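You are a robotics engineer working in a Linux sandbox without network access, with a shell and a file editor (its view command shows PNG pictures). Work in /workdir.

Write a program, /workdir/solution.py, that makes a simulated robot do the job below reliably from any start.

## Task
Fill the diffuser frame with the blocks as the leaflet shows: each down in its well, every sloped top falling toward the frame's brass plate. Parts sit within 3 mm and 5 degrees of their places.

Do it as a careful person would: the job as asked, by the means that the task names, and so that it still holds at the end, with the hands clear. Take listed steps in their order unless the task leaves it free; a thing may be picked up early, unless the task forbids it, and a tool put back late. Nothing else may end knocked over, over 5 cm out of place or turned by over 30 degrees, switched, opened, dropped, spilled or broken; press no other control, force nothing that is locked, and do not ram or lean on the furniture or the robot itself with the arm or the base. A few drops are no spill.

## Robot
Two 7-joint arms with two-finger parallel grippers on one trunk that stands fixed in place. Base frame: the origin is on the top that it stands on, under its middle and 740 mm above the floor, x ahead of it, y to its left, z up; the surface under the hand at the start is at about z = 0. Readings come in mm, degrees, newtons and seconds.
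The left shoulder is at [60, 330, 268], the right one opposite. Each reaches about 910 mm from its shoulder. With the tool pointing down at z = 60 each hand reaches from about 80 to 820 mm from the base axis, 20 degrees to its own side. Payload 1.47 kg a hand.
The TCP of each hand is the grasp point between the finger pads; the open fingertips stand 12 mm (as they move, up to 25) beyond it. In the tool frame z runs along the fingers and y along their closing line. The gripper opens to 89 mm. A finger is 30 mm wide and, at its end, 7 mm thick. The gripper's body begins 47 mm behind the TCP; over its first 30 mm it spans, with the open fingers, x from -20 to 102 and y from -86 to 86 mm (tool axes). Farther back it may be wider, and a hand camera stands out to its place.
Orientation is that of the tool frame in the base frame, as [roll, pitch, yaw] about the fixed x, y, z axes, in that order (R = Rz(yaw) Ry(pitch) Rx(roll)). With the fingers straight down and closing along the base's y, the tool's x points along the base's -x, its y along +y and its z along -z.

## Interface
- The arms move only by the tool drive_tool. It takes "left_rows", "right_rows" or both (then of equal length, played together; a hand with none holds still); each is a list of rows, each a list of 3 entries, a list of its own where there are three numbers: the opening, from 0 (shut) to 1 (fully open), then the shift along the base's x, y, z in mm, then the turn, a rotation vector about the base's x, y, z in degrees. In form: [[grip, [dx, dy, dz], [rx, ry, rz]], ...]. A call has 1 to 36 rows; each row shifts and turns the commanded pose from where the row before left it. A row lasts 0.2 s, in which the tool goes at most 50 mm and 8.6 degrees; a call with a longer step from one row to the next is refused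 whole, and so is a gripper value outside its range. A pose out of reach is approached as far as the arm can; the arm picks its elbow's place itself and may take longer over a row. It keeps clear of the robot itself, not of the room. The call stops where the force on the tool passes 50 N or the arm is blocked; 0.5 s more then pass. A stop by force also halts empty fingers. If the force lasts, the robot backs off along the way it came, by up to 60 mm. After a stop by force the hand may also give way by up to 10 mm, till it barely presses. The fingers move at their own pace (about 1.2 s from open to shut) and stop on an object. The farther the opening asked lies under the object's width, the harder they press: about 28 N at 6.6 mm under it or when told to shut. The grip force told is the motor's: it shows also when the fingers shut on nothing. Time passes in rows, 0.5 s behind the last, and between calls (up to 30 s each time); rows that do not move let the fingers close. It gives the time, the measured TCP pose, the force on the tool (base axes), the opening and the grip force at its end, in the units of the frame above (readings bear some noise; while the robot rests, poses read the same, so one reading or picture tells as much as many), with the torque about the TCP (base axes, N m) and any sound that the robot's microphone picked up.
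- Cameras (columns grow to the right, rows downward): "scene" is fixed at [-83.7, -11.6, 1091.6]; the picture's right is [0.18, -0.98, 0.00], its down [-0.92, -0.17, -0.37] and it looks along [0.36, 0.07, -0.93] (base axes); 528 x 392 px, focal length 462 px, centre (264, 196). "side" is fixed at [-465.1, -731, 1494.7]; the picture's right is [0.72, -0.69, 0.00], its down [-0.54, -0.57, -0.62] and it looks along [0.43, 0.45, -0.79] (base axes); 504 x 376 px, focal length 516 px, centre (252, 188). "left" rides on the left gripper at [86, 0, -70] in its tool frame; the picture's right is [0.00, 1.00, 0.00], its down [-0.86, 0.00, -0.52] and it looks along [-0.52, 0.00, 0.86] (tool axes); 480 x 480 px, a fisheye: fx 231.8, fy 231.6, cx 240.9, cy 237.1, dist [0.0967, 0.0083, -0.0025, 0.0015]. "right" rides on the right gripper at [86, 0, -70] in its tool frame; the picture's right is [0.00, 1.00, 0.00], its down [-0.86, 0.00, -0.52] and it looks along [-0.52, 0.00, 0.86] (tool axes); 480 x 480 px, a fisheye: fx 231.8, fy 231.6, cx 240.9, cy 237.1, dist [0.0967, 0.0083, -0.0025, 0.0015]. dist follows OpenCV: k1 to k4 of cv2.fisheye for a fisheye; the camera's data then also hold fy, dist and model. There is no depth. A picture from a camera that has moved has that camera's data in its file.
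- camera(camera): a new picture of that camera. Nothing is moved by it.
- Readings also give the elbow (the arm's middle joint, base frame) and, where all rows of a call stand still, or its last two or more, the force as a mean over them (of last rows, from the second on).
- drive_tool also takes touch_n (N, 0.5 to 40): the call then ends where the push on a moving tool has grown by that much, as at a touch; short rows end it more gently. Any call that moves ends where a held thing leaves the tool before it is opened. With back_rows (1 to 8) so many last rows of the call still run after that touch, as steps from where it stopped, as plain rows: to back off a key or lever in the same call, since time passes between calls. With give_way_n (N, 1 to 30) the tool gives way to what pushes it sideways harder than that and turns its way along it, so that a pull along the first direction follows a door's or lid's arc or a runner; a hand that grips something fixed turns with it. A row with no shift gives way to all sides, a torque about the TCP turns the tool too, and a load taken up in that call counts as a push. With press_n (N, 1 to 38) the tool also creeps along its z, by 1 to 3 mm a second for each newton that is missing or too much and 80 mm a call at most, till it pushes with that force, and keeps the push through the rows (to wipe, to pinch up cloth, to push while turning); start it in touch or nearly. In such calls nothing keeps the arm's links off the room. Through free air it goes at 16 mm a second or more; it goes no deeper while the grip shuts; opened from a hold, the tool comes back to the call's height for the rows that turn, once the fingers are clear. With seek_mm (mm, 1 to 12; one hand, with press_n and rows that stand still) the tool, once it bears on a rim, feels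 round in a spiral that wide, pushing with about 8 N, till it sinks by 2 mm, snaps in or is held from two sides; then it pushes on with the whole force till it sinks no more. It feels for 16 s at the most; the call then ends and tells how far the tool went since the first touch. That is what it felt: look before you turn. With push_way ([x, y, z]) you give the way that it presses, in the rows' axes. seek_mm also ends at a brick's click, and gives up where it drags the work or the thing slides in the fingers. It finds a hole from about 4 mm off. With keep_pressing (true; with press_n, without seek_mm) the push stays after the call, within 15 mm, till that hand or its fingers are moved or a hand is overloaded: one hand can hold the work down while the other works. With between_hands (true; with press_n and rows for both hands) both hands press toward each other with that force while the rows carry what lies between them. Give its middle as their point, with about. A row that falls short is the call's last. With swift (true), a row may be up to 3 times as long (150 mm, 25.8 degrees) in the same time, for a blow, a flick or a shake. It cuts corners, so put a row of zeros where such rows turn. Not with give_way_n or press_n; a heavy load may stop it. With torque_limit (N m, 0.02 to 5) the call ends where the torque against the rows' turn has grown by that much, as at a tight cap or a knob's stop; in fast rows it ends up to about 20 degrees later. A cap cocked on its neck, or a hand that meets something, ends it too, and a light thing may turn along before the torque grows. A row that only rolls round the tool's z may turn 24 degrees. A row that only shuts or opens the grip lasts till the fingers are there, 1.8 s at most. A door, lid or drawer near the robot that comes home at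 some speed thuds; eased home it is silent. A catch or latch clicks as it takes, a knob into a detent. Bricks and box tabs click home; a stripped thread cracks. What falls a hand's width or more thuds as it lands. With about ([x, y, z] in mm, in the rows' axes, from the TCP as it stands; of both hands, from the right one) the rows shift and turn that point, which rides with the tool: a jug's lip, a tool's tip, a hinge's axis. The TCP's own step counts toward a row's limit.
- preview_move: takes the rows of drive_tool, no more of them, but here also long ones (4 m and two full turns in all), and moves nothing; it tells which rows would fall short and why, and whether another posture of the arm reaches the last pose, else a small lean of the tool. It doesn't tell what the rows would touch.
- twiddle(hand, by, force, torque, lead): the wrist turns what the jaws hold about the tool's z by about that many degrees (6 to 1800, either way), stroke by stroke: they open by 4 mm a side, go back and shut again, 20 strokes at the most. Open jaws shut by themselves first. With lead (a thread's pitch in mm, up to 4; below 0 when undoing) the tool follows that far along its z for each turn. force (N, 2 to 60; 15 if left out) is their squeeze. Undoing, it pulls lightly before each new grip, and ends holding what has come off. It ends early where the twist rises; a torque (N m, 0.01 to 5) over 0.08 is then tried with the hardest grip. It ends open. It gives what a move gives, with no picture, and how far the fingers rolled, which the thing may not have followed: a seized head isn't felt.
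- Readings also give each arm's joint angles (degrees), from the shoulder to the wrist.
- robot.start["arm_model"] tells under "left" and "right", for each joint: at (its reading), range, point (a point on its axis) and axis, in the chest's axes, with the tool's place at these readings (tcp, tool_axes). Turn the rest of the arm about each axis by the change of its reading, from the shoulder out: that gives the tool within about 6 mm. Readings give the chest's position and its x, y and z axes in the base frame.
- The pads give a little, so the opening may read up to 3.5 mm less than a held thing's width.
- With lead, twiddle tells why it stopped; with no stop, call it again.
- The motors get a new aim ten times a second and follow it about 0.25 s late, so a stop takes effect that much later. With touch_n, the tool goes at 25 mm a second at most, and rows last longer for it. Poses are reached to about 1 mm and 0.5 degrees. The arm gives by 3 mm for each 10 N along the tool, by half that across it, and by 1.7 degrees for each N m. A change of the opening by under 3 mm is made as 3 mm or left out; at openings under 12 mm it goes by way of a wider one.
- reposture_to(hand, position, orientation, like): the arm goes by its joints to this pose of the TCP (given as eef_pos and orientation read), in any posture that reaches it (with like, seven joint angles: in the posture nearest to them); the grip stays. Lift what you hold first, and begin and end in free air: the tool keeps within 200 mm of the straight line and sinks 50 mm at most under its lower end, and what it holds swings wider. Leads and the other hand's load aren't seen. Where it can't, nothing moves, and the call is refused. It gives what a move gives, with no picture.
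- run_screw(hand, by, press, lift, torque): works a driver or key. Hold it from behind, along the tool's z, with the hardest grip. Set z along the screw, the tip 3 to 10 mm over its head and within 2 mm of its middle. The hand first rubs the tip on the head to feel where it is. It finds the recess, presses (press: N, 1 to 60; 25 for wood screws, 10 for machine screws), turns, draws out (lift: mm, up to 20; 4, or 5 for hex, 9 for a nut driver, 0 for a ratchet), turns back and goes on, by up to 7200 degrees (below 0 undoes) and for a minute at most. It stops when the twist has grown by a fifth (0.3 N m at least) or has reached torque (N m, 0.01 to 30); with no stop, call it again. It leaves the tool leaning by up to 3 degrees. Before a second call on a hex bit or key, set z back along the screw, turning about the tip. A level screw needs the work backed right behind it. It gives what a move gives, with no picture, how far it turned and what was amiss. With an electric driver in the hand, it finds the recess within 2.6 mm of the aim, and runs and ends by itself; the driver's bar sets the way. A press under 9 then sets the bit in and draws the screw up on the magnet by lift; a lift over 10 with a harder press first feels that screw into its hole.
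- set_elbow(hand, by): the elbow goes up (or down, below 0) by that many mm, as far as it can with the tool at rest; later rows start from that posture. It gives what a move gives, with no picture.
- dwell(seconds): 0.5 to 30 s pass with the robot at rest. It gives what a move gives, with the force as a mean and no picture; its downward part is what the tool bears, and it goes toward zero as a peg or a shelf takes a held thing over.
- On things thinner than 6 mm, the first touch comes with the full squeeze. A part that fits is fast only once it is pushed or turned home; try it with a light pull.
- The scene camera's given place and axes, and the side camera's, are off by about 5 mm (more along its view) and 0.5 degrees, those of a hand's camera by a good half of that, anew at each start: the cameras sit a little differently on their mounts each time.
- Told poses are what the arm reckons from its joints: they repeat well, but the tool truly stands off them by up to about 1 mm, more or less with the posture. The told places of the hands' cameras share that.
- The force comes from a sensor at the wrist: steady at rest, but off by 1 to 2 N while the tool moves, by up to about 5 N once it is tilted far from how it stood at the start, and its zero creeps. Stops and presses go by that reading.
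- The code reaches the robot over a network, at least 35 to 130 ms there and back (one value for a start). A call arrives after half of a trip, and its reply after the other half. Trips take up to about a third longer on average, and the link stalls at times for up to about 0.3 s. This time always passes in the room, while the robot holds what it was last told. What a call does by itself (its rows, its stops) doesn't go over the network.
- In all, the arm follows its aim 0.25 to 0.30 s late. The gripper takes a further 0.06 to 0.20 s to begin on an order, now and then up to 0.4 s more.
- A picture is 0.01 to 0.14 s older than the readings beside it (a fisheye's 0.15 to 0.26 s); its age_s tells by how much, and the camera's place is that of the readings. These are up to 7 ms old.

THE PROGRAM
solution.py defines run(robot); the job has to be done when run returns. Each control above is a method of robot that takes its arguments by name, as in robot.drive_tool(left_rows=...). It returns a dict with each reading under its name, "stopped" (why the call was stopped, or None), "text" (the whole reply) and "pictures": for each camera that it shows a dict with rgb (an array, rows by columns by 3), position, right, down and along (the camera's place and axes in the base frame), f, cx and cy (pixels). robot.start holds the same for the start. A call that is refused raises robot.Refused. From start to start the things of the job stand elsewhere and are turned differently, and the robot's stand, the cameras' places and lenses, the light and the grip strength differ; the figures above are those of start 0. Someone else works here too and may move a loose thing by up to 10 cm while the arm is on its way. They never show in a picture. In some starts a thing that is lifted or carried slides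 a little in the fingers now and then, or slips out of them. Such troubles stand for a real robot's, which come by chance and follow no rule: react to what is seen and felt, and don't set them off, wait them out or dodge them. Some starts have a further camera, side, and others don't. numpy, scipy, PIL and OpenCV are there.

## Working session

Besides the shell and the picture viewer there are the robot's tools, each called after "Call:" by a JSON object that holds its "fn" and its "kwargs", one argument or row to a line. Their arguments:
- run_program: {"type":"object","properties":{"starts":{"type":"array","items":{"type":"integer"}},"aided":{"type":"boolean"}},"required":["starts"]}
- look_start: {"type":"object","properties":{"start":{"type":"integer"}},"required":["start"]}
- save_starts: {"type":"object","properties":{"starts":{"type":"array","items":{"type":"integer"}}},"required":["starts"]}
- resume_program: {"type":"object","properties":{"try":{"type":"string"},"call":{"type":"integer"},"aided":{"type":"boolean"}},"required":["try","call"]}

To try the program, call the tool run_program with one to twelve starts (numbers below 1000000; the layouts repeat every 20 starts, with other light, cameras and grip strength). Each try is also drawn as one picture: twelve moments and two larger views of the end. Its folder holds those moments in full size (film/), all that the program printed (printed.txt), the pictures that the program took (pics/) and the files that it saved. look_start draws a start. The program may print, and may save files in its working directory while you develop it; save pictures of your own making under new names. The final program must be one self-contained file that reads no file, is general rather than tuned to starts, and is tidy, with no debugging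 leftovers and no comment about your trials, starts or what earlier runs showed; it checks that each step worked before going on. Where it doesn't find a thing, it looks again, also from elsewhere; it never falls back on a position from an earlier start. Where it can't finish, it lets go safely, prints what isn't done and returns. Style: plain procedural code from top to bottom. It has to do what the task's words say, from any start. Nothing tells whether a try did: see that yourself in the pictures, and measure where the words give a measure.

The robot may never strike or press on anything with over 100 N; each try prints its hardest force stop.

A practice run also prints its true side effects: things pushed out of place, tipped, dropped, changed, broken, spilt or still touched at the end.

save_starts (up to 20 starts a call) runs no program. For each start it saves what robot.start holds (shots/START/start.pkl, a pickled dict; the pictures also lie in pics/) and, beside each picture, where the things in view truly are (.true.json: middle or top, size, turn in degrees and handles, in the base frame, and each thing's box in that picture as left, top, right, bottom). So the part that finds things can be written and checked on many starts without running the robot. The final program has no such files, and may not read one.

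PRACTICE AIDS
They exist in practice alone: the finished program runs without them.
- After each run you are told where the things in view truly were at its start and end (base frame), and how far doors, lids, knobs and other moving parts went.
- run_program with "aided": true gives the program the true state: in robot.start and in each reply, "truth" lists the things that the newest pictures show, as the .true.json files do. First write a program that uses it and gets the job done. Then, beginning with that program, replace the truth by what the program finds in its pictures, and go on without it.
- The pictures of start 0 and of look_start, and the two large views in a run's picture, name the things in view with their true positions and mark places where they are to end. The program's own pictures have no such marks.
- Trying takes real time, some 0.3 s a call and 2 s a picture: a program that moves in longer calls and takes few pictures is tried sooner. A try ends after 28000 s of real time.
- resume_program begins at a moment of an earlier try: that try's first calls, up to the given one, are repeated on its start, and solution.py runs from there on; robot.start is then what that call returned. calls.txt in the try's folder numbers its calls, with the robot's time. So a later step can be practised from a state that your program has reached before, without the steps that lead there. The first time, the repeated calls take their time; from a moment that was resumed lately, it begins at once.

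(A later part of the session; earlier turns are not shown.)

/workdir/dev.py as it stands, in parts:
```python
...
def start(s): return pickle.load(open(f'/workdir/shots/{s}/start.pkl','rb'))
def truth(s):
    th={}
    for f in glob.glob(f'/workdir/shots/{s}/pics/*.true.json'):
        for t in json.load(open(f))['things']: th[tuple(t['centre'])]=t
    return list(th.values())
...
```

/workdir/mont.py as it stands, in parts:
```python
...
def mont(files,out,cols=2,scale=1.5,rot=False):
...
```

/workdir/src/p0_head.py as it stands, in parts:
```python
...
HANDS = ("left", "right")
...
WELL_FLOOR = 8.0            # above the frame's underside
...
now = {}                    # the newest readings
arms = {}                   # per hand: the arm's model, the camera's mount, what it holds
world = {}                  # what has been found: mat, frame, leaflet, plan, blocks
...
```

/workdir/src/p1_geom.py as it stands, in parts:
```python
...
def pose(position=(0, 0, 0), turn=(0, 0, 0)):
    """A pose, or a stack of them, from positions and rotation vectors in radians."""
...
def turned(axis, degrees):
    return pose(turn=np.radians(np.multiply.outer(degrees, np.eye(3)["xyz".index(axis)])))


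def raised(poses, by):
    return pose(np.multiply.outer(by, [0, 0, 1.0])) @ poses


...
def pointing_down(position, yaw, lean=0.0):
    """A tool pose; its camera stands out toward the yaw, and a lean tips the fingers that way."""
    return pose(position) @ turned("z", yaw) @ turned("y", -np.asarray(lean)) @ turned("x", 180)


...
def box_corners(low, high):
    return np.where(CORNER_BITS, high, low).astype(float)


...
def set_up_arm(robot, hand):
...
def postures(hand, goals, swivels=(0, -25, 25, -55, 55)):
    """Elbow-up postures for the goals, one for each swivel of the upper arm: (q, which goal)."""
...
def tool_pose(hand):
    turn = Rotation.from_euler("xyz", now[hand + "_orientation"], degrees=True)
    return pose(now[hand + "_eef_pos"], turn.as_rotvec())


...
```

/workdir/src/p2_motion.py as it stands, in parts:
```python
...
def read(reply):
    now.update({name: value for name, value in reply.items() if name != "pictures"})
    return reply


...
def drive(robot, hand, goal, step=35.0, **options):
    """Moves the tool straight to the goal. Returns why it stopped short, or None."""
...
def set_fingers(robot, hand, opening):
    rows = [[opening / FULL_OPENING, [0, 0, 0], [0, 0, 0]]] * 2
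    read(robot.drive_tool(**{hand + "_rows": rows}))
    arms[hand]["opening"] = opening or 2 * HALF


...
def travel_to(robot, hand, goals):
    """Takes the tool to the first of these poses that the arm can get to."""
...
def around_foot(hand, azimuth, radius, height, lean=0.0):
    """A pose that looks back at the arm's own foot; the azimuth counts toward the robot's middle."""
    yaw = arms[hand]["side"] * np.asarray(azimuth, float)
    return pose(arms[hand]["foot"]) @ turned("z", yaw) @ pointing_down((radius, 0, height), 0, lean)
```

```bash
cd /workdir; cat src/p2_motion.py; echo ------; cat harness.py; echo ------; cat dev.py; echo ------; cat survey_exp.py; echo -----; cat mont.py
```

```text
# ---------------------------------------------------------------- keeping clear

def obstacles(without=None, travelling=False):
    """The solids that a hand has to keep clear of."""
    shapes = [furniture_solid(*box) for box in WALLS] + [solid(world["leaflet"])]
    if travelling:
        return shapes + [furniture_solid(DESK[0], DESK[1][:2] + (TRAVEL_Z - 10,))]
    shapes += [furniture_solid(*DESK), mat_solid(), frame_solid(world["frame"])]
    return shapes + [block_solid(block) for block in world["blocks"] if block is not without]


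def clearance(hand, q, opening, shapes, load=None):
    """For a stack of postures, the room to spare; below zero the arm comes too near to something."""
    strangers = np.vstack([POST, present_spheres(other(hand))])
    spare = []
    for first in range(0, len(q), 100):
        parts = body_spheres(hand, q[first:first + 100], opening, load)
        trunk, moving = np.concatenate(parts[:3], 1), np.concatenate(parts[1:], 1)
        low, high = moving[..., :3].min((0, 1)) - 160, moving[..., :3].max((0, 1)) + 160
        near = np.all((strangers[:, :3] > low) & (strangers[:, :3] < high), 1)
        near[0] = True
        spare.append(np.min([
            solid_gaps(np.concatenate(parts[2:7], 1), shapes) - 14,
            solid_gaps(parts[7], shapes) - 1,
            sphere_gaps(moving, strangers[near]) - 16,
            sphere_gaps(np.concatenate(parts[5:], 1), trunk) - 12,
            sphere_gaps(parts[7], np.concatenate(parts[3:6], 1)) - 10], 0))
    return np.concatenate(spare) if spare else np.zeros(0)


def joint_line(start, end):
    return np.linspace(start, end, 2 + int(length((end - start) * (1, 1, 1, 1, 0.7, 0.7, 0.4)) / 0.045))


def find_route(hand, goal, seed):
    """Postures to pass on the way to the goal, with straight moves of the joints between them."""
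    start, arm = posture(hand), arms[hand]
    shapes = obstacles(travelling=True)

    def spare(q):
        return clearance(hand, q, arm["opening"], shapes, arm["load"])

    needed = min(3.0, spare(np.array([start, goal])).min() - 2)
    if spare(joint_line(start, goal)).min() > needed:
        return [goal]
    random = np.random.default_rng(seed)
    part = random.uniform(0, 1, (400, 1))
    nodes = start + part * (goal - start)
    nodes += random.uniform(0, 1, (400, 1)) * (np.radians([0, -30, 0, 125, 0, 85, 0]) - nodes) * (0, 1, 1, 1, 1, 1, 0)
    nodes += random.normal(0, 1, (400, 7)) * random.uniform(0.05, 0.45, (400, 1))
    nodes = np.clip(nodes, arm["limits"][0] + 0.1, arm["limits"][1] - 0.1)
    nodes = np.vstack([start, goal, nodes[spare(nodes) > 12][:120]])
    costs = length((nodes[:, None] - nodes) * (1, 1, 1, 1, 0.6, 0.6, 0.4)) ** 1.15 + 0.4
    costs[0, 1] = costs[1, 0] = np.inf
    checked = set()
    for _ in range(200):
        total, before = shortest_path(costs, indices=1, return_predecessors=True)
        if not np.isfinite(total[0]):
            break
        route = [0]
        while route[-1] != 1:
            route.append(before[route[-1]])
        for a, b in zip(route, route[1:]):
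            if (a, b) not in checked and spare(joint_line(nodes[a], nodes[b])).min() <= needed:
                costs[a, b] = costs[b, a] = np.inf
                break
            checked.add((a, b))
        else:
            return list(nodes[route[1:]])
    return None


# ---------------------------------------------------------------- moving

def read(reply):
    now.update({name: value for name, value in reply.items() if name != "pictures"})
    return reply


def grip_value(hand):
    return 0.0 if arms[hand]["load"] else arms[hand]["opening"] / FULL_OPENING


def rows_to(hand, goal, step):
    start = tool_pose(hand)
    shift, turn = goal[:3, 3] - start[:3, 3], np.degrees(turn_between(start, goal))
    count = int(np.ceil(max(length(shift) / step, length(turn) / 6, 1)))
    return [[grip_value(hand), list(shift / count), list(turn / count)]] * count


def drive(robot, hand, goal, step=35.0, **options):
    """Moves the tool straight to the goal. Returns why it stopped short, or None."""
    rows = rows_to(hand, goal, step)
    for first in range(0, len(rows), 36):
        stopped = read(robot.drive_tool(**{hand + "_rows": rows[first:first + 36]}, **options))["stopped"]
        if stopped:
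            return stopped
    return None


def set_fingers(robot, hand, opening):
    rows = [[opening / FULL_OPENING, [0, 0, 0], [0, 0, 0]]] * 2
    read(robot.drive_tool(**{hand + "_rows": rows}))
    arms[hand]["opening"] = opening or 2 * HALF


def short_hops(hand, start, end):
    """Splits a move of the joints, so that in each hop the tool stays near the straight line."""
    places = forward(hand, np.linspace(start, end, 11))[1][:, :3, 3]
    bow = length(places - np.linspace(places[0], places[-1], 11)).max()
    sag = min(places[0, 2], places[-1, 2]) - places[:, 2].min()
    if bow < 110 and sag < 30:
        return [end]
    return short_hops(hand, start, (start + end) / 2) + short_hops(hand, (start + end) / 2, end)


def travel(robot, hand, goal):
    """Takes the arm to a posture through free air."""
    for seed in range(4):
        try:
            for node in find_route(hand, goal, seed) or ():
                for hop in short_hops(hand, posture(hand), node):
                    tool = forward(hand, hop[None])[1][0]
                    angles = Rotation.from_matrix(tool[:3, :3]).as_euler("xyz", degrees=True)
                    reply = read(robot.reposture_to(hand=hand, position=list(tool[:3, 3]),
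                                                    orientation=list(angles), like=list(np.degrees(hop))))
                    if reply["stopped"]:
                        raise Trouble(f"the {hand} arm stopped on its way: {reply['stopped']}")
        except robot.Refused:
            continue
        if np.abs(posture(hand) - goal).max() < 0.35 and \
                length(tool_pose(hand)[:3, 3] - forward(hand, goal[None])[1][0, :3, 3]) < 5:
            return
    raise Trouble(f"no way found for the {hand} arm")


def travel_to(robot, hand, goals):
    """Takes the tool to the first of these poses that the arm can get to."""
    arm = arms[hand]
    q, which = postures(hand, np.reshape(goals, (-1, 4, 4)))
    spare = clearance(hand, q, arm["opening"], obstacles(travelling=True), arm["load"])
    cost = 3 * which + np.abs(q[:, 2]) - np.minimum(spare, 20) / 10
    usable = [index for index in np.argsort(cost) if spare[index] > 3]
    if not usable:
        raise Trouble(f"the {hand} arm can't take up that pose")
    travel(robot, hand, q[usable[0]])


def around_foot(hand, azimuth, radius, height, lean=0.0):
    """A pose that looks back at the arm's own foot; the azimuth counts toward the robot's middle."""
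    yaw = arms[hand]["side"] * np.asarray(azimuth, float)
    return pose(arms[hand]["foot"]) @ turned("z", yaw) @ pointing_down((radius, 0, height), 0, lean)


------
import types, glob, sys, time
sys.path.insert(0,'/workdir')
import dev
for _f in sorted(glob.glob('/workdir/src/p*.py')): exec(compile(open(_f).read(),_f,'exec'))
np.set_printoptions(precision=1,suppress=True,linewidth=170)
FR={0:(378,102),1:(328,102),2:(378,52),3:(378,102),4:(328,102),5:(328,102),6:(378,-48),7:(328,102),8:(378,-48),9:(328,102),10:(328,102),11:(378,-48),12:(328,52),13:(328,102),14:(328,102),15:(328,102),16:(328,102),17:(378,102),18:(328,102),19:(378,52)}
def setup(s):
    robot=types.SimpleNamespace(start=dev.start(s)); now.clear(); world.clear(); read(robot.start)
    for h in HANDS: set_up_arm(robot,h)
    fx,fy=FR[s%20]
    world['mat']=pose((fx-7,fy-3,8)); world['frame']=pose((fx,fy,8))@turned('z',-90); world['blocks']=[]
    c=box_corners((fx+150,fy-210,0),(fx+343,fy+210,265)); c[[1,3],0]+=180; world['leaflet']=c
    return robot
------
import numpy as np, cv2, pickle, json, glob
from scipy.spatial.transform import Rotation as Rot
from PIL import Image
def start(s): return pickle.load(open(f'/workdir/shots/{s}/start.pkl','rb'))
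def truth(s):
    th={}
    for f in glob.glob(f'/workdir/shots/{s}/pics/*.true.json'):
        for t in json.load(open(f))['things']: th[tuple(t['centre'])]=t
    return list(th.values())
def proj(p,P):
    P=np.asarray(P,float)
    c=(P-p['position'])@np.array([p['right'],p['down'],p['along']]).T
    if p.get('model')=='fisheye':
        r=np.hypot(c[...,0],c[...,1])+1e-9; t=np.arctan2(r,c[...,2]); k=p['dist']
        td=t*(1+k[0]*t**2+k[1]*t**4+k[2]*t**6+k[3]*t**8)
        return np.stack([p['cx']+p['f']*td*c[...,0]/r,p['cy']+p['fy']*td*c[...,1]/r],-1)
    return np.stack([p['cx']+p['f']*c[...,0]/c[...,2],p['cy']+p['f']*c[...,1]/c[...,2]],-1)
def warp(p,P):
    uv=proj(p,P).astype(np.float32)
    return cv2.remap(p['rgb'],uv[...,0],uv[...,1],cv2.INTER_CUBIC)
def top(p,x0,x1,y0,y1,z,res,grid=100):
    X,Y=np.meshgrid(np.arange(x1,x0,-res),np.arange(y1,y0,-res),indexing='ij')
    im=warp(p,np.stack([X,Y,0*X+z],-1))
    if grid:
        for x in range(int(np.ceil(x0/grid)*grid),int(x1),grid):
            r=int((x1-x)/res); im[r,::3]=(0,255,255); cv2.putText(im,str(x),(2,r-2),0,0.4,(0,255,255))
        for y in range(int(np.ceil(y0/grid)*grid),int(y1),grid):
            r=int((y1-y)/res); im[::3,min(r,im.shape[1]-1)]=(0,255,255); cv2.putText(im,str(y),(r+2,10),0,0.4,(0,255,255))
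    return im
------
import pickle
def run(robot):
    np.set_printoptions(precision=1,suppress=True,linewidth=170)
    read(robot.start)
    for h in HANDS: set_up_arm(robot,h)
    T={tuple(t['centre']):t for t in robot.start['truth']}
    W=[t['centre'] for t in T.values() if t['size'][2]==46]
    # frame from the white blocks' fixed pattern
    fx=max(w[0] for w in W)+9; fy=min(w[1] for w in W)+195
    world['mat']=pose((fx-7,fy-3,8)); world['frame']=pose((fx,fy,8))@turned('z',-90); world['blocks']=[]
    c=box_corners((fx+140,fy-270,0),(fx+360,fy+270,270)); c[[1,3],0]+=180; world['leaflet']=c
    shots=[]
    def shot(c,tag):
        r=robot.camera(camera=c); shots.append(dict(cam=c,tag=tag,pic=r['pictures'][c],now={k:v for k,v in now.items() if k not in('truth','arm_model','text')},truth=r.get('truth')))
    def go(h,g,tag):
        try:
            t=now['t']; travel_to(robot,h,g); return True
        except Trouble as e: print(h,tag,e)
    park={'left':lambda:around_foot('left',[-15,0,10],230,340),'right':lambda:around_foot('right',[-15,0,10],230,340)}
    for h in HANDS: go(h,park[h](),'park')
    shot('scene','parked'); shot('side','parked')
    for h in HANDS:
        for az,r,z in [([-30,-20,-10,0],260,280),([20],370,290),([65,55],300,280)]:
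            if go(h,around_foot(h,az,r,z),'survey'): shot(h,'survey')
        s=arms[h]['side']
        for yaw,d,z,lean in [(90*s,-10,200,0),(165*s,30,170,0),(-90*s,-10,200,0),(-10*s,0,230,-15)]:
            g=pose((fx,fy,0))@turned('z',yaw)@pointing_down((d,0,z+10),0,lean)
            if go(h,np.array([g,raised(g,40)]),'frame'): shot(h,'frame')
        if h=='right':
            if go(h,np.array([pointing_down((fx+10,fy-100,z),y,-15) for z in (200,240) for y in (180,160)]),'leaflet'): shot(h,'leaflet')
        go(h,park[h](),'park')
    pickle.dump(shots,open('shots.pkl','wb'))
-----
import sys
from PIL import Image
def mont(files,out,cols=2,scale=1.5,rot=False):
    ims=[Image.open(f).convert('RGB') if isinstance(f,str) else Image.fromarray(f) for f in files]
    if rot: ims=[i.rotate(180) for i in ims]
    ims=[i.resize((int(i.width*scale),int(i.height*scale)),Image.LANCZOS) for i in ims]
    w=max(i.width for i in ims);h=max(i.height for i in ims)
    rows=(len(ims)+cols-1)//cols
    M=Image.new('RGB',(w*cols,h*rows))
    for k,i in enumerate(ims): M.paste(i,((k%cols)*w,(k//cols)*h))
    M.save(out)
if __name__=='__main__':
    mont(sys.argv[4:],sys.argv[1],int(sys.argv[2]),float(sys.argv[3]))
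```

```bash
cd /workdir; for d in runs/006*; do echo $d; cat $d/printed.txt; done; python -c "
import pickle
from mont import mont
S=pickle.load(open('runs/006_start5/shots.pkl','rb'))
print([(s['cam'],s['tag']) for s in S])
print(S[0]['pic'].keys()); print({k:v for k,v in S[3]['pic'].items() if k!='rgb'})
print(S[3]['truth'][:3])
mont([s['pic']['rgb'] for s in S if s['cam'] in ('left','right')],'/tmp/m.png',cols=4,scale=0.9)
"
```

```text
runs/006_start12
runs/006_start15
runs/006_start17
runs/006_start5
runs/006_start8
runs/006_start9
[('scene', 'parked'), ('side', 'parked'), ('left', 'survey'), ('left', 'survey'), ('left', 'survey'), ('left', 'frame'), ('left', 'frame'), ('left', 'frame'), ('left', 'frame'), ('right', 'survey'), ('right', 'survey'), ('right', 'survey'), ('right', 'frame'), ('right', 'frame'), ('right', 'frame'), ('right', 'frame'), ('right', 'leaflet')]
dict_keys(['position', 'right', 'down', 'along', 'f', 'cx', 'cy', 'age_s', 'rgb'])
{'position': array([488.1, 174.1, 360.7]), 'right': array([-0.3417, -0.9398, -0.003 ]), 'down': array([-0.8046,  0.2909,  0.5176]), 'along': array([-0.4855,  0.1793, -0.8556]), 'f': 231.8, 'cx': 240.9, 'cy': 237.1, 'fy': 231.6, 'dist': array([ 0.0967,  0.0083, -0.0025,  0.0015]), 'model': 'fisheye', 'age_s': 0.199}
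[{'name': 'diffuser block', 'centre': [224.0, -93.0, 31.0], 'size': [40.0, 40.0, 46.0], 'yaw': -94.0, 'tilt': 0, 'foot_top_z': [8.0, 54.0]}, {'name': 'diffuser block', 'centre': [319.0, 382.0, 44.0], 'size': [40.0, 40.0, 71.0], 'yaw': 89.0, 'tilt': 0, 'foot_top_z': [8.0, 79.0]}, {'name': 'diffuser block', 'centre': [319.0, -178.0, 56.0], 'size': [40.0, 40.0, 96.0], 'yaw': 6.0, 'tilt': 0, 'foot_top_z': [8.0, 104.0]}]
```

View /tmp/m.png

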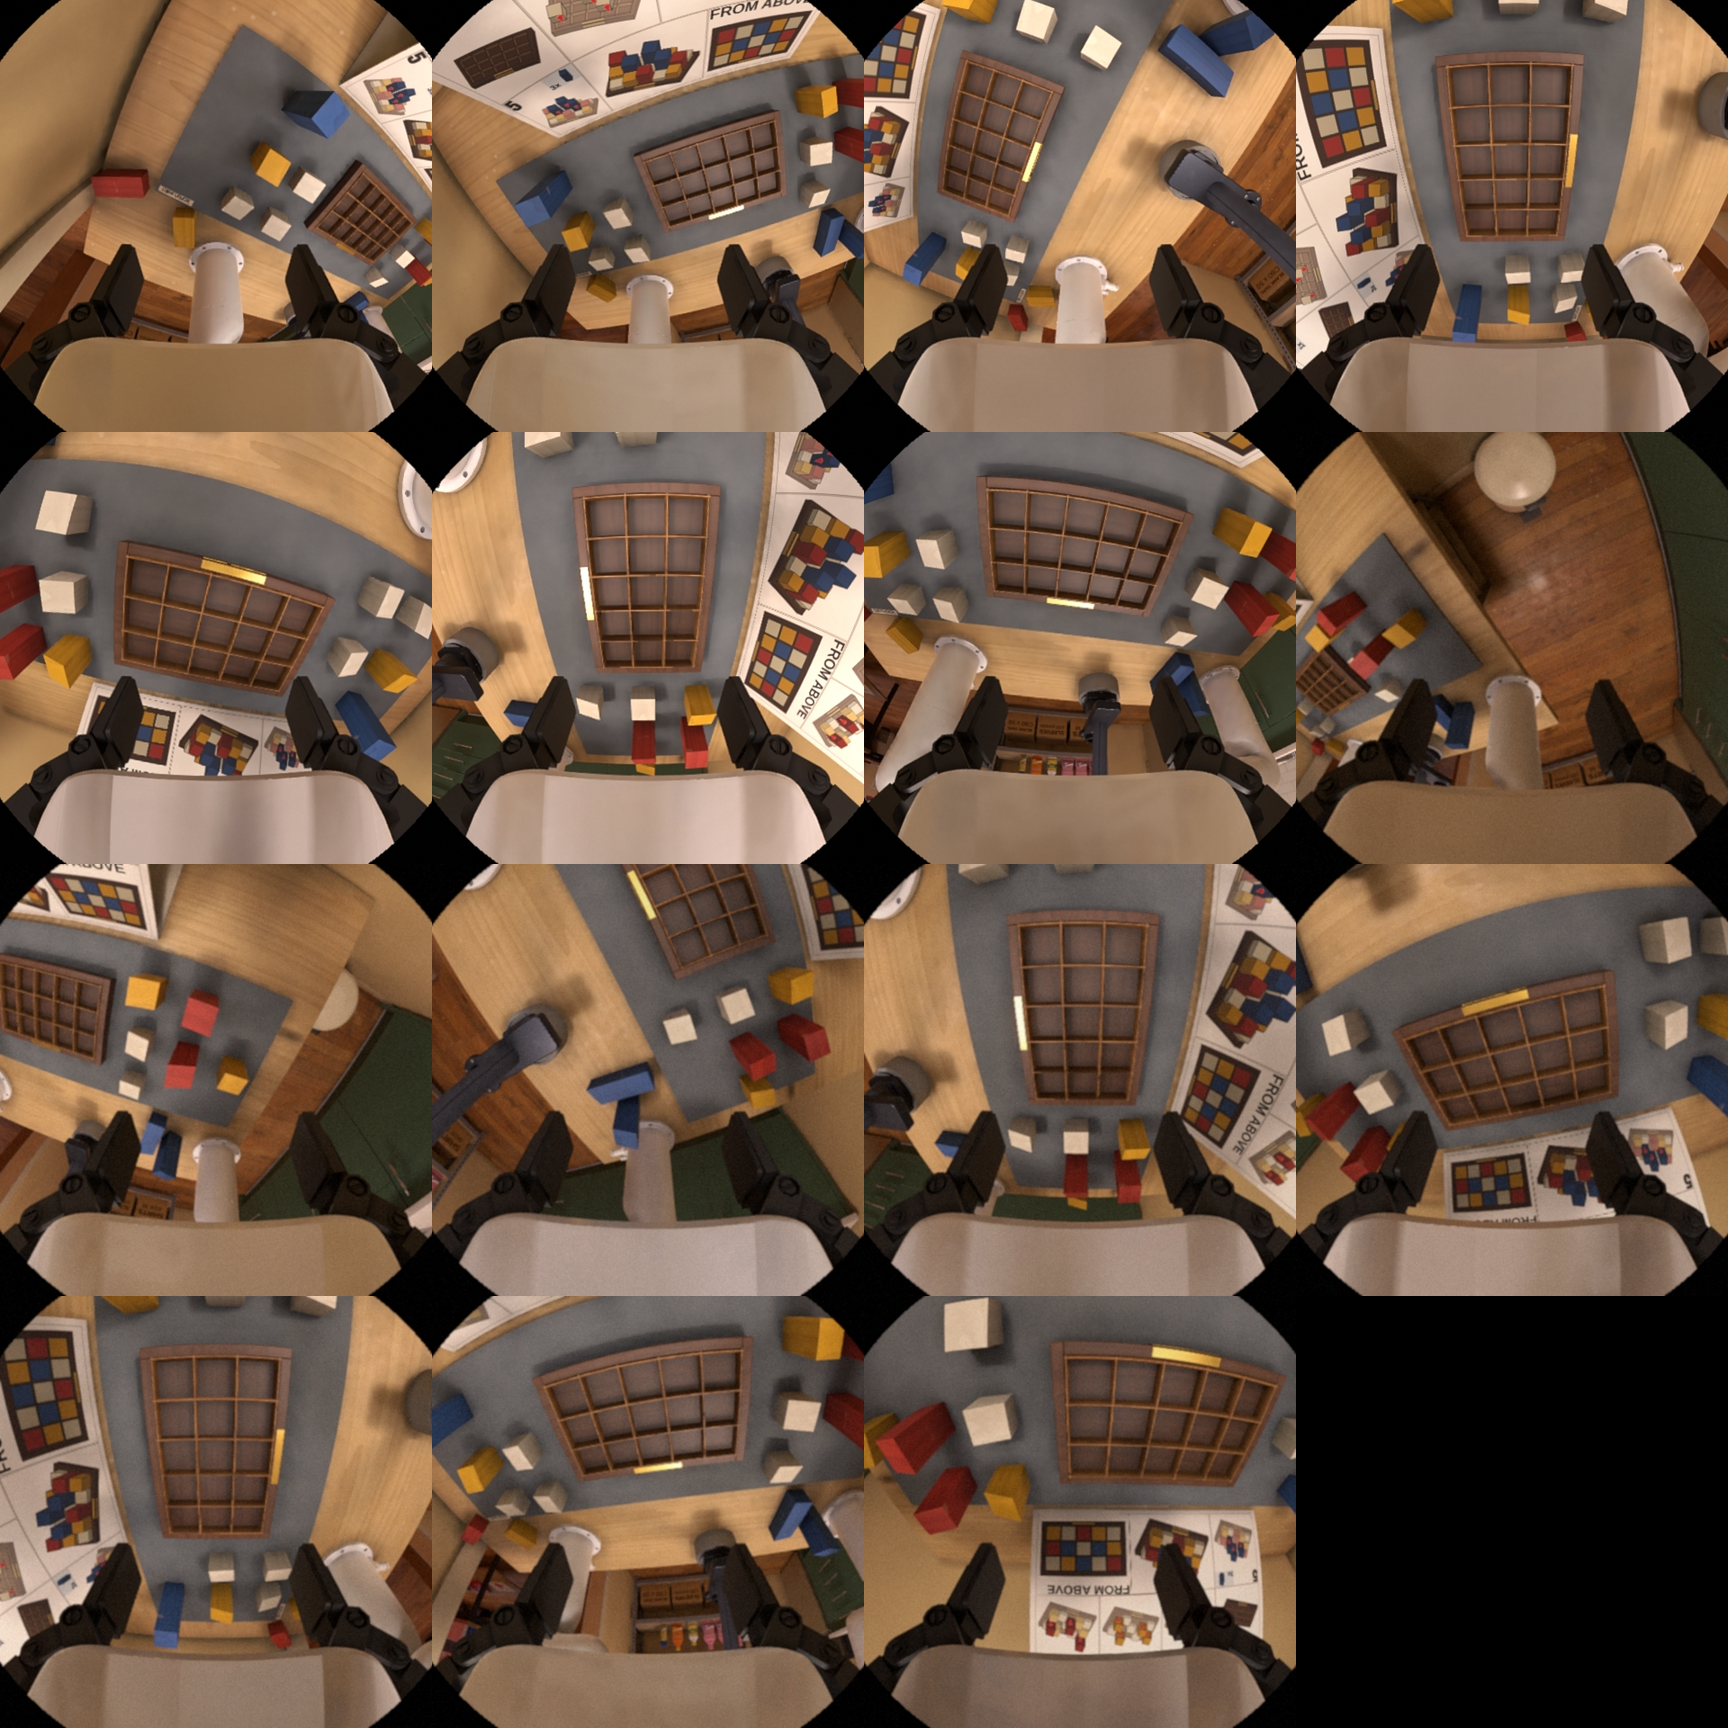

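```bash
cd /workdir; python -c "
import dev
for t in dev.truth(0): print(t)
"; cat > exp1.py <<'EOF'
import pickle
def run(robot):
    np.set_printoptions(precision=2,suppress=True,linewidth=170)
    read(robot.start)
    for h in HANDS: set_up_arm(robot,h)
    T={tuple(t['centre']):t for t in robot.start['truth']}
    W=[t for t in T.values() if t['size'][2]==46]
    fx,fy=378,102
    world['mat']=pose((fx-7,fy-3,8)); world['frame']=pose((fx,fy,8))@turned('z',-90); world['blocks']=[]
    c=box_corners((fx+140,fy-270,0),(fx+360,fy+270,270)); c[[1,3],0]+=180; world['leaflet']=c
    shots=[]
    def shot(c,tag):
        robot.dwell(seconds=0.5)
        r=read(robot.camera(camera=c)); shots.append(dict(cam=c,tag=tag,pic=r['pictures'][c],now={k:v for k,v in now.items() if k not in('truth','arm_model','text')},truth=r.get('truth')))
    def st(tag,r=None):
        print(tag,np.array(now[h+'_eef_pos']),np.array(now[h+'_orientation']),'F',now[h+'_wrist_force'],'M',now[h+'_moment'],'w',now[h+'_gripper_width'],now[h+'_gripper_force'],'t',now['t'],r)
    for h in HANDS: travel_to(robot,h,around_foot(h,[-15,0,10],230,340))
    h='right'
    w=min(W,key=lambda t:(t['centre'][1]>fy,-t['centre'][0])); print(w)
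    B=pose((w['centre'][0],w['centre'][1],8))@turned('z',w['yaw'])
    # camera toward the low side if possible
    for y in (-90,90):
        G=B@pointing_down((0,0,40-17+24),y)
        P=world['frame']@pose((0,0,WELL_FLOOR))@pointing_down((0,0,40-17+24),y)
        q,_=postures(h,np.array([raised(G,120)])); q2,_=postures(h,np.array([raised(P,120)]))
        if len(q) and len(q2): break
    print(y)
    travel_to(robot,h,raised(G,140)); st('hover')
    set_fingers(robot,h,60); st('fingers'); shot(h,'hover')
    st('near',drive(robot,h,raised(G,50))); shot(h,'near')
    st('down',drive(robot,h,G,touch_n=8)); st('corr',drive(robot,h,G)); shot(h,'at')
    set_fingers(robot,h,0); st('shut'); shot(h,'shut')
    arms[h]['load']={'grip':np.linalg.inv(G)@B,'colour':'white'}
    st('up',drive(robot,h,raised(G,150))); shot(h,'up')
    travel_to(robot,h,raised(P,150)); st('over'); shot(h,'over')
    st('low',drive(robot,h,raised(P,30))); st('corr',drive(robot,h,raised(P,28))); shot(h,'low')
    for dx,dy in [(12,12),(4,0),(3,0),(2,0),(0,0)]:
        Q=pose((dx,dy,0))@P
        drive(robot,h,raised(Q,28)); drive(robot,h,raised(Q,28)); st('ready %d %d'%(dx,dy))
        r=drive(robot,h,raised(Q,-8),step=3,touch_n=5); st('  probe',r); print(now['text'][:300])
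        shot(h,'probe')
        if (dx,dy)==(0,0): break
        drive(robot,h,raised(tool_pose(h),P[2,3]+28-tool_pose(h)[2,3]))
    # play in the well
    drive(robot,h,raised(P,3)); st('in well')
    for d in [(6,0,0),(-6,0,0),(0,6,0),(0,-6,0)]:
        r=drive(robot,h,pose(d)@raised(P,3),step=0.7,touch_n=3); st('  side %s'%(d,),r)
        drive(robot,h,raised(P,3))
    st('seat',drive(robot,h,raised(P,-6),step=1,touch_n=3))
    arms[h]['load']=None
    set_fingers(robot,h,50); st('open'); shot(h,'open')
    drive(robot,h,raised(P,120)); shot(h,'after')
    print([t for t in now['truth'] if abs(t['centre'][0]-fx)<20 and abs(t['centre'][1]-fy)<20])
    pickle.dump(shots,open('shots.pkl','wb'))
EOF
cat src/p0_head.py src/p1_geom.py src/p2_motion.py exp1.py > solution.py
```

```text
{'name': 'diffuser block', 'centre': [274.0, -93.0, 31.0], 'size': [40.0, 40.0, 46.0], 'yaw': -94.0, 'tilt': 0, 'foot_top_z': [8.0, 54.0], 'box': [106, 77, 151, 114]}
{'name': 'diffuser block', 'centre': [369.0, 382.0, 44.0], 'size': [40.0, 40.0, 71.0], 'yaw': 89.0, 'tilt': 0, 'foot_top_z': [8.0, 79.0], 'box': [399, 150, 452, 187]}
{'name': 'diffuser block', 'centre': [369.0, -178.0, 56.0], 'size': [40.0, 40.0, 96.0], 'yaw': 6.0, 'tilt': 0, 'foot_top_z': [8.0, 104.0], 'box': [52, 145, 112, 188]}
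{'name': 'diffuser block', 'centre': [369.0, 297.0, 31.0], 'size': [40.0, 40.0, 46.0], 'yaw': -175.0, 'tilt': 0, 'foot_top_z': [8.0, 54.0], 'box': [359, 145, 397, 179]}
{'name': 'diffuser block', 'centre': [369.0, -263.0, 44.0], 'size': [40.0, 40.0, 71.0], 'yaw': -90.0, 'tilt': 0, 'foot_top_z': [8.0, 79.0], 'box': [24, 151, 67, 188]}
{'name': 'diffuser block', 'centre': [464.0, -93.0, 44.0], 'size': [40.0, 40.0, 71.0], 'yaw': 2.0, 'tilt': 0, 'foot_top_z': [8.0, 79.0], 'box': [124, 197, 162, 236]}
{'name': 'diffuser block', 'centre': [245.0, -308.0, 69.0], 'size': [40.0, 40.0, 121.0], 'yaw': 31.0, 'tilt': 0, 'foot_top_z': [8.0, 129.0], 'box': [-48, 53, 50, 140]}
{'name': 'diffuser block', 'centre': [274.0, 382.0, 31.0], 'size': [40.0, 40.0, 46.0], 'yaw': -93.0, 'tilt': 0, 'foot_top_z': [8.0, 54.0], 'box': [407, 91, 454, 129]}
{'name': 'diffuser block', 'centre': [464.0, 382.0, 69.0], 'size': [40.0, 40.0, 121.0], 'yaw': -6.0, 'tilt': 0, 'foot_top_z': [8.0, 129.0], 'box': [386, 199, 451, 255]}
{'name': 'diffuser block', 'centre': [464.0, -178.0, 56.0], 'size': [40.0, 40.0, 96.0], 'yaw': -177.0, 'tilt': 0, 'foot_top_z': [8.0, 104.0], 'box': [68, 197, 122, 245]}
{'name': 'diffuser block', 'centre': [369.0, 467.0, 56.0], 'size': [40.0, 40.0, 96.0], 'yaw': -94.0, 'tilt': 0, 'foot_top_z': [8.0, 104.0], 'box': [439, 155, 491, 199]}
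{'name': 'diffuser block', 'centre': [274.0, 297.0, 31.0], 'size': [40.0, 40.0, 46.0], 'yaw': -174.0, 'tilt': 0, 'foot_top_z': [8.0, 54.0], 'box': [366, 82, 411, 121]}
{'name': 'diffuser block', 'centre': [137.0, -149.0, 20.0], 'size': [40.0, 40.0, 121.0], 'yaw': 174.0, 'tilt': 90, 'foot_top_z': [0.0, 40.0], 'box': [37, -45, 137, 71]}
{'name': 'diffuser block', 'centre': [249.0, 577.0, 20.0], 'size': [40.0, 40.0, 71.0], 'yaw': 6.0, 'tilt': 90, 'foot_top_z': [0.0, 40.0], 'box': [474, 93, 525, 140]}
{'name': 'diffuser block', 'centre': [369.0, -93.0, 31.0], 'size': [40.0, 40.0, 46.0], 'yaw': -180.0, 'tilt': 0, 'foot_top_z': [8.0, 54.0], 'box': [114, 142, 156, 175]}
{'name': 'diffuser frame', 'centre': [378.0, 102.0, 22.0], 'size': [254.0, 165.0, 28.0], 'yaw': -90.0, 'tilt': 0, 'foot_top_z': [8.0, 36.0], 'box': [168, 106, 355, 212]}
```

Call:
{"fn": "run_program", "kwargs": {
  "starts": [0],
  "aided": true
}}

```text
start 0: the program ran to its end; ended at 71 s after 72 calls; force stops 0; side effects: none; picture: runs/007_start0/film.png
truly, at the start (base frame, mm): diffuser block middle [274.0, -93.0, 31.0], turned -94.0 degrees; diffuser block middle [369.0, 382.0, 44.0], turned 89.0 degrees; diffuser block middle [369.0, -178.0, 56.0], turned 6.0 degrees; diffuser block middle [369.0, 297.0, 31.0], turned -175.0 degrees; diffuser block middle [369.0, -263.0, 44.0], turned -90.0 degrees; diffuser block middle [464.0, -93.0, 44.0], turned 2.0 degrees; diffuser block middle [245.0, -308.0, 69.0], turned 31.0 degrees; diffuser block middle [274.0, 382.0, 31.0], turned -93.0 degrees; diffuser block middle [464.0, 382.0, 69.0], turned -6.0 degrees; diffuser block middle [464.0, -178.0, 56.0], turned -177.0 degrees; diffuser block middle [369.0, 467.0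, 56.0], turned -94.0 degrees; diffuser block middle [274.0, 297.0, 31.0], turned -174.0 degrees; diffuser block middle [137.0, -149.0, 20.0], turned 174.0 degrees; diffuser block middle [249.0, 577.0, 20.0], turned 6.0 degrees; diffuser block middle [369.0, -93.0, 31.0], turned -180.0 degrees; diffuser frame middle [378.0, 102.0, 22.0], turned -90.0 degrees
truly, at the end (base frame, mm): diffuser block middle [274.0, -93.0, 31.0], turned -94.0 degrees; diffuser block middle [369.0, 382.0, 44.0], turned 89.0 degrees; diffuser block middle [369.0, -178.0, 56.0], turned 6.0 degrees; diffuser block middle [369.0, 297.0, 31.0], turned -175.0 degrees; diffuser block middle [369.0, -263.0, 44.0], turned -90.0 degrees; diffuser block middle [464.0, -93.0, 44.0], turned 2.0 degrees; diffuser block middle [245.0, -308.0, 69.0], turned 31.0 degrees; diffuser block middle [274.0, 382.0, 31.0], turned -93.0 degrees; diffuser block middle [464.0, 382.0, 69.0], turned -6.0 degrees; diffuser block middle [464.0, -178.0, 56.0], turned -177.0 degrees; diffuser block middle [369.0, 467.0, 56.0], turned -94.0 degrees; diffuser block middle [274.0, 297.0, 31.0], turned -174.0 degrees; diffuser block middle [137.0, -149.0, 20.0], turned 174.0 degrees; diffuser block middle [249.0, 577.0, 20.0], turned 6.0 degrees; diffuser block middle [379.0, 102.0, 43.0], turned -90.0 degrees; diffuser frame middle [380.0, 101.0, 22.0], turned -90.0 degrees
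, 0.0] w 40.0 27.5 t 53.2 None
  probe [378.4 102.3  91.7] [179.8  -0.1 180. ] F [0.7, -1.1, 0.5] M [-0.03, 0.0, 0.01] w 40.0 27.4 t 54.4 stopped in row 3 (right hand): the force on the tool changed by as much as was asked; the commanded pose now lies on the row's line, as far along as the tool got
t: 54.4
left_eef_pos: [282.0, 389.8, 339.8]
left_orientation: [-179.9, 0.0, 15.1]
left_wrist_force: [-0.2, 0.1, -0.3]
left_moment: [-0.02, -0.02, 0.0]
left_gripper_width: 88.7
left_gripper_force: 0.0
left_joint angles: [-14.8, -48.9, -0.1, 137.4, -0.2, 91.5, 0.2]
left_elbow: [-120.0, 282.1, 499.9]
r
in well [380.2 102.   76. ] [179.9  -0.2 180. ] F [-3.5, -9.8, 19.0] M [-0.29, 0.17, 0.03] w 40.0 27.4 t 56.3 None
  side (6, 0, 0) [380.  101.9  76.1] [179.9  -0.1 180. ] F [-0.6, -1.5, 1.7] M [-0.01, -0.03, -0.01] w 40.0 27.1 t 57.9 stopped in row 5 (right hand): the force on the tool changed by as much as was asked; the commanded pose now lies on the row's line, as far along as the tool got
  side (-6, 0, 0) [380.  102.1  76.1] [179.9  -0.1 180. ] F [-0.4, -1.3, 1.9] M [-0.01, -0.03, -0.01] w 40.0 27.2 t 59.9 stopped in row 3 (right hand): the force on the tool changed by as much as was asked; the commanded pose now lies on the row's line, as far along as the tool got
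  side (0, 6, 0) [379.8 102.2  76. ] [179.9   0.1 179.9] F [-0.3, -1.4, 1.5] M [0.03, -0.02, 0.01] w 40.0 27.4 t 62.0 stopped in row 3 (right hand): the force on the tool changed by as much as was asked; the commanded pose now lies on the row's line, as far along as the tool got
  side (0, -6, 0) [379.9 102.3  76. ] [179.9   0.1 179.9] F [-0.2, -1.2, 1.5] M [0.05, -0.02, 0.01] w 40.0 27.4 t 64.3 stopped in row 5 (right hand): the force on the tool changed by as much as was asked; the commanded pose now lies on the row's line, as far along as the tool got
seat [380.  102.3  76. ] [179.9   0.1 179.9] F [-0.4, -0.6, 1.3] M [0.03, -0.04, 0.0] w 40.0 27.3 t 66.2 stopped in row 3 (right hand): the force on the tool changed by as much as was asked; the commanded pose now lies on the row's line, as far along as the tool got
open [379.1 102.2  76.3] [179.8   0.1 179.9] F [0.1, -0.2, 0.0] M [0.03, 0.02, 0.0] w 49.9 0.1 t 67.4 None
[{'name': 'diffuser block', 'centre': [379.0, 102.0, 43.0], 'size': [40.0, 40.0, 46.0], 'yaw': -90.0, 'tilt': 0, 'foot_top_z': [20.0, 66.0]}, {'name': 'diffuser frame', 'centre': [380.0, 101.0, 22.0], 'size': [254.0, 165.0, 28.0], 'yaw': -90.0, 'tilt': 0, 'foot_top_z': [8.0, 36.0]}]
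```

```bash
cd /workdir; grep -E "^(hover|fingers|near|down|corr|shut|up|over|low|ready|  probe|\{|-?90)" runs/007_start0/printed.txt | cut -c1-150; python -c "
import pickle
from mont import mont
S=pickle.load(open('runs/007_start0/shots.pkl','rb'))
print([(s['tag']) for s in S])
for s in S:
    print(s['tag'],[ (t['centre'],t['yaw'],t['tilt']) for t in s['truth'] if 'frame' in t['name'] or (abs(t['centre'][0]-378)<30 and -120<t['centre'][1]<130)])
mont([s['pic']['rgb'] for s in S if s['tag'] in ('hover','near','at','shut','over','low','open','after')]+[S[-3]['pic']['rgb']],'/tmp/m.png',cols=3,scale=1.2)
"
```

```text
{'name': 'diffuser block', 'centre': [369.0, -93.0, 31.0], 'size': [40.0, 40.0, 46.0], 'yaw': -180.0, 'tilt': 0, 'foot_top_z': [8.0, 54.0]}
-90
hover [368.4 -92.3 195. ] [-179.8    0.4   90. ] F [0.2, 0.5, 0.2] M [-0.05, 0.03, 0.0] w 88.7 0.1 t 10.4 None
fingers [368.8 -93.1 195. ] [-179.9    0.2   90.2] F [0.0, 0.1, -0.2] M [-0.02, 0.01, 0.0] w 60.1 0.1 t 12.0 None
near [369.5 -92.8 104.9] [-180.    -0.2   89.7] F [0.2, 0.2, 0.3] M [-0.01, 0.03, 0.0] w 60.1 0.1 t 14.4 None
down [369.2 -93.1  55. ] [-179.9   -0.2   90.2] F [0.2, -0.1, 0.3] M [0.01, 0.05, 0.0] w 60.1 0.1 t 18.1 None
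corr [369.  -93.2  54.7] [179.9   0.3  89.7] F [-0.1, -0.2, 0.2] M [0.03, -0.01, 0.0] w 60.1 0.0 t 19.0 None
shut [369.2 -93.1  54.8] [179.9   0.3  89.7] F [-0.1, -0.2, 0.4] M [0.04, 0.0, 0.01] w 40.0 27.0 t 21.7 None
up [368.1 -93.6 204.8] [179.8   0.1  90.2] F [0.3, 0.1, -0.5] M [-0.02, 0.04, 0.0] w 40.0 27.5 t 24.5 None
over [378.5 102.1 212.6] [180.    0.3 180. ] F [0.0, 0.0, -0.4] M [0.0, 0.0, 0.0] w 40.0 27.6 t 27.9 None
low [378.1 102.2  93.4] [179.9  -0.1 179.8] F [0.1, -0.2, -0.2] M [0.04, 0.01, 0.0] w 40.0 27.0 t 30.5 None
corr [377.5 102.3  90.6] [180.   -0.2 179.9] F [0.1, 0.1, -0.1] M [-0.01, 0.02, 0.0] w 40.0 27.1 t 31.3 None
ready 12 12 [389.2 113.4  92.4] [-179.6   -0.4 -179.8] F [-6.3, -6.2, 7.0] M [-0.27, 0.22, 0.11] w 40.0 27.4 t 34.2 None
  probe [389.3 113.3  92.6] [-179.9   -0.1 -179.8] F [-2.0, -1.4, 2.0] M [-0.14, 0.1, -0.01] w 40.0 27.0 t 35.4 stopped in row 3 (right hand): the for
ready 4 0 [382.  101.7  91.5] [179.8   0.4 179.8] F [2.0, 5.1, 2.9] M [0.2, -0.07, -0.09] w 40.0 27.2 t 38.9 None
  probe [383.3 101.2  91.2] [179.9   0.  179.9] F [0.3, -0.7, 0.5] M [-0.05, 0.01, 0.01] w 40.0 27.2 t 40.1 stopped in row 3 (right hand): the force o
ready 3 0 [380.9 101.8  91.3] [-179.9    0.   180. ] F [0.3, -3.5, 2.4] M [-0.15, 0.02, 0.06] w 40.0 27.8 t 43.7 None
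  probe [381.2 102.2  91.6] [-179.8   -0.2 -179.8] F [0.3, -1.7, 0.7] M [-0.08, 0.0, 0.03] w 40.0 26.8 t 44.9 stopped in row 3 (right hand): the force
ready 2 0 [380.6 101.9  91.2] [179.8   0.1 179.8] F [1.1, -3.1, 1.9] M [-0.15, -0.03, 0.05] w 40.0 27.5 t 48.5 None
  probe [380.5 101.8  91.2] [179.8   0.2 179.8] F [1.2, -2.4, 1.4] M [-0.14, -0.04, 0.04] w 40.0 26.7 t 49.6 stopped in row 3 (right hand): the force 
ready 0 0 [378.  102.7  92.4] [179.8   0.1 180. ] F [4.8, -0.9, 2.4] M [-0.02, -0.23, 0.0] w 40.0 27.5 t 53.2 None
  probe [378.4 102.3  91.7] [179.8  -0.1 180. ] F [0.7, -1.1, 0.5] M [-0.03, 0.0, 0.01] w 40.0 27.4 t 54.4 stopped in row 3 (right hand): the force on
['hover', 'near', 'at', 'shut', 'up', 'over', 'low', 'probe', 'probe', 'probe', 'probe', 'probe', 'open', 'after']
hover [([369.0, -93.0, 31.0], -180.0, 0), ([378.0, 102.0, 22.0], -90.0, 0)]
near [([369.0, -93.0, 31.0], -180.0, 0), ([378.0, 102.0, 22.0], -90.0, 0)]
at [([369.0, -93.0, 31.0], -180.0, 0), ([378.0, 102.0, 22.0], -90.0, 0)]
shut [([369.0, -93.0, 31.0], 180.0, 0), ([378.0, 102.0, 22.0], -90.0, 0)]
up [([368.0, -94.0, 169.0], 180.0, 3), ([378.0, 102.0, 22.0], -90.0, 0)]
over [([379.0, 102.0, 177.0], -90.0, 3), ([378.0, 102.0, 22.0], -90.0, 0)]
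low [([378.0, 102.0, 56.0], -90.0, 3), ([378.0, 102.0, 22.0], -90.0, 0)]
probe [([389.0, 113.0, 58.0], -90.0, 2), ([387.0, 111.0, 22.0], -90.0, 0)]
probe [([383.0, 101.0, 56.0], -90.0, 2), ([382.0, 100.0, 22.0], -90.0, 0)]
probe [([381.0, 102.0, 56.0], -90.0, 2), ([382.0, 100.0, 22.0], -90.0, 0)]
probe [([381.0, 101.0, 56.0], -90.0, 2), ([382.0, 100.0, 22.0], -90.0, 0)]
probe [([378.0, 102.0, 57.0], -90.0, 2), ([380.0, 101.0, 22.0], -90.0, 0)]
open [([379.0, 102.0, 43.0], -90.0, 0), ([380.0, 101.0, 22.0], -90.0, 0)]
after [([379.0, 102.0, 43.0], -90.0, 0), ([380.0, 101.0, 22.0], -90.0, 0)]
```

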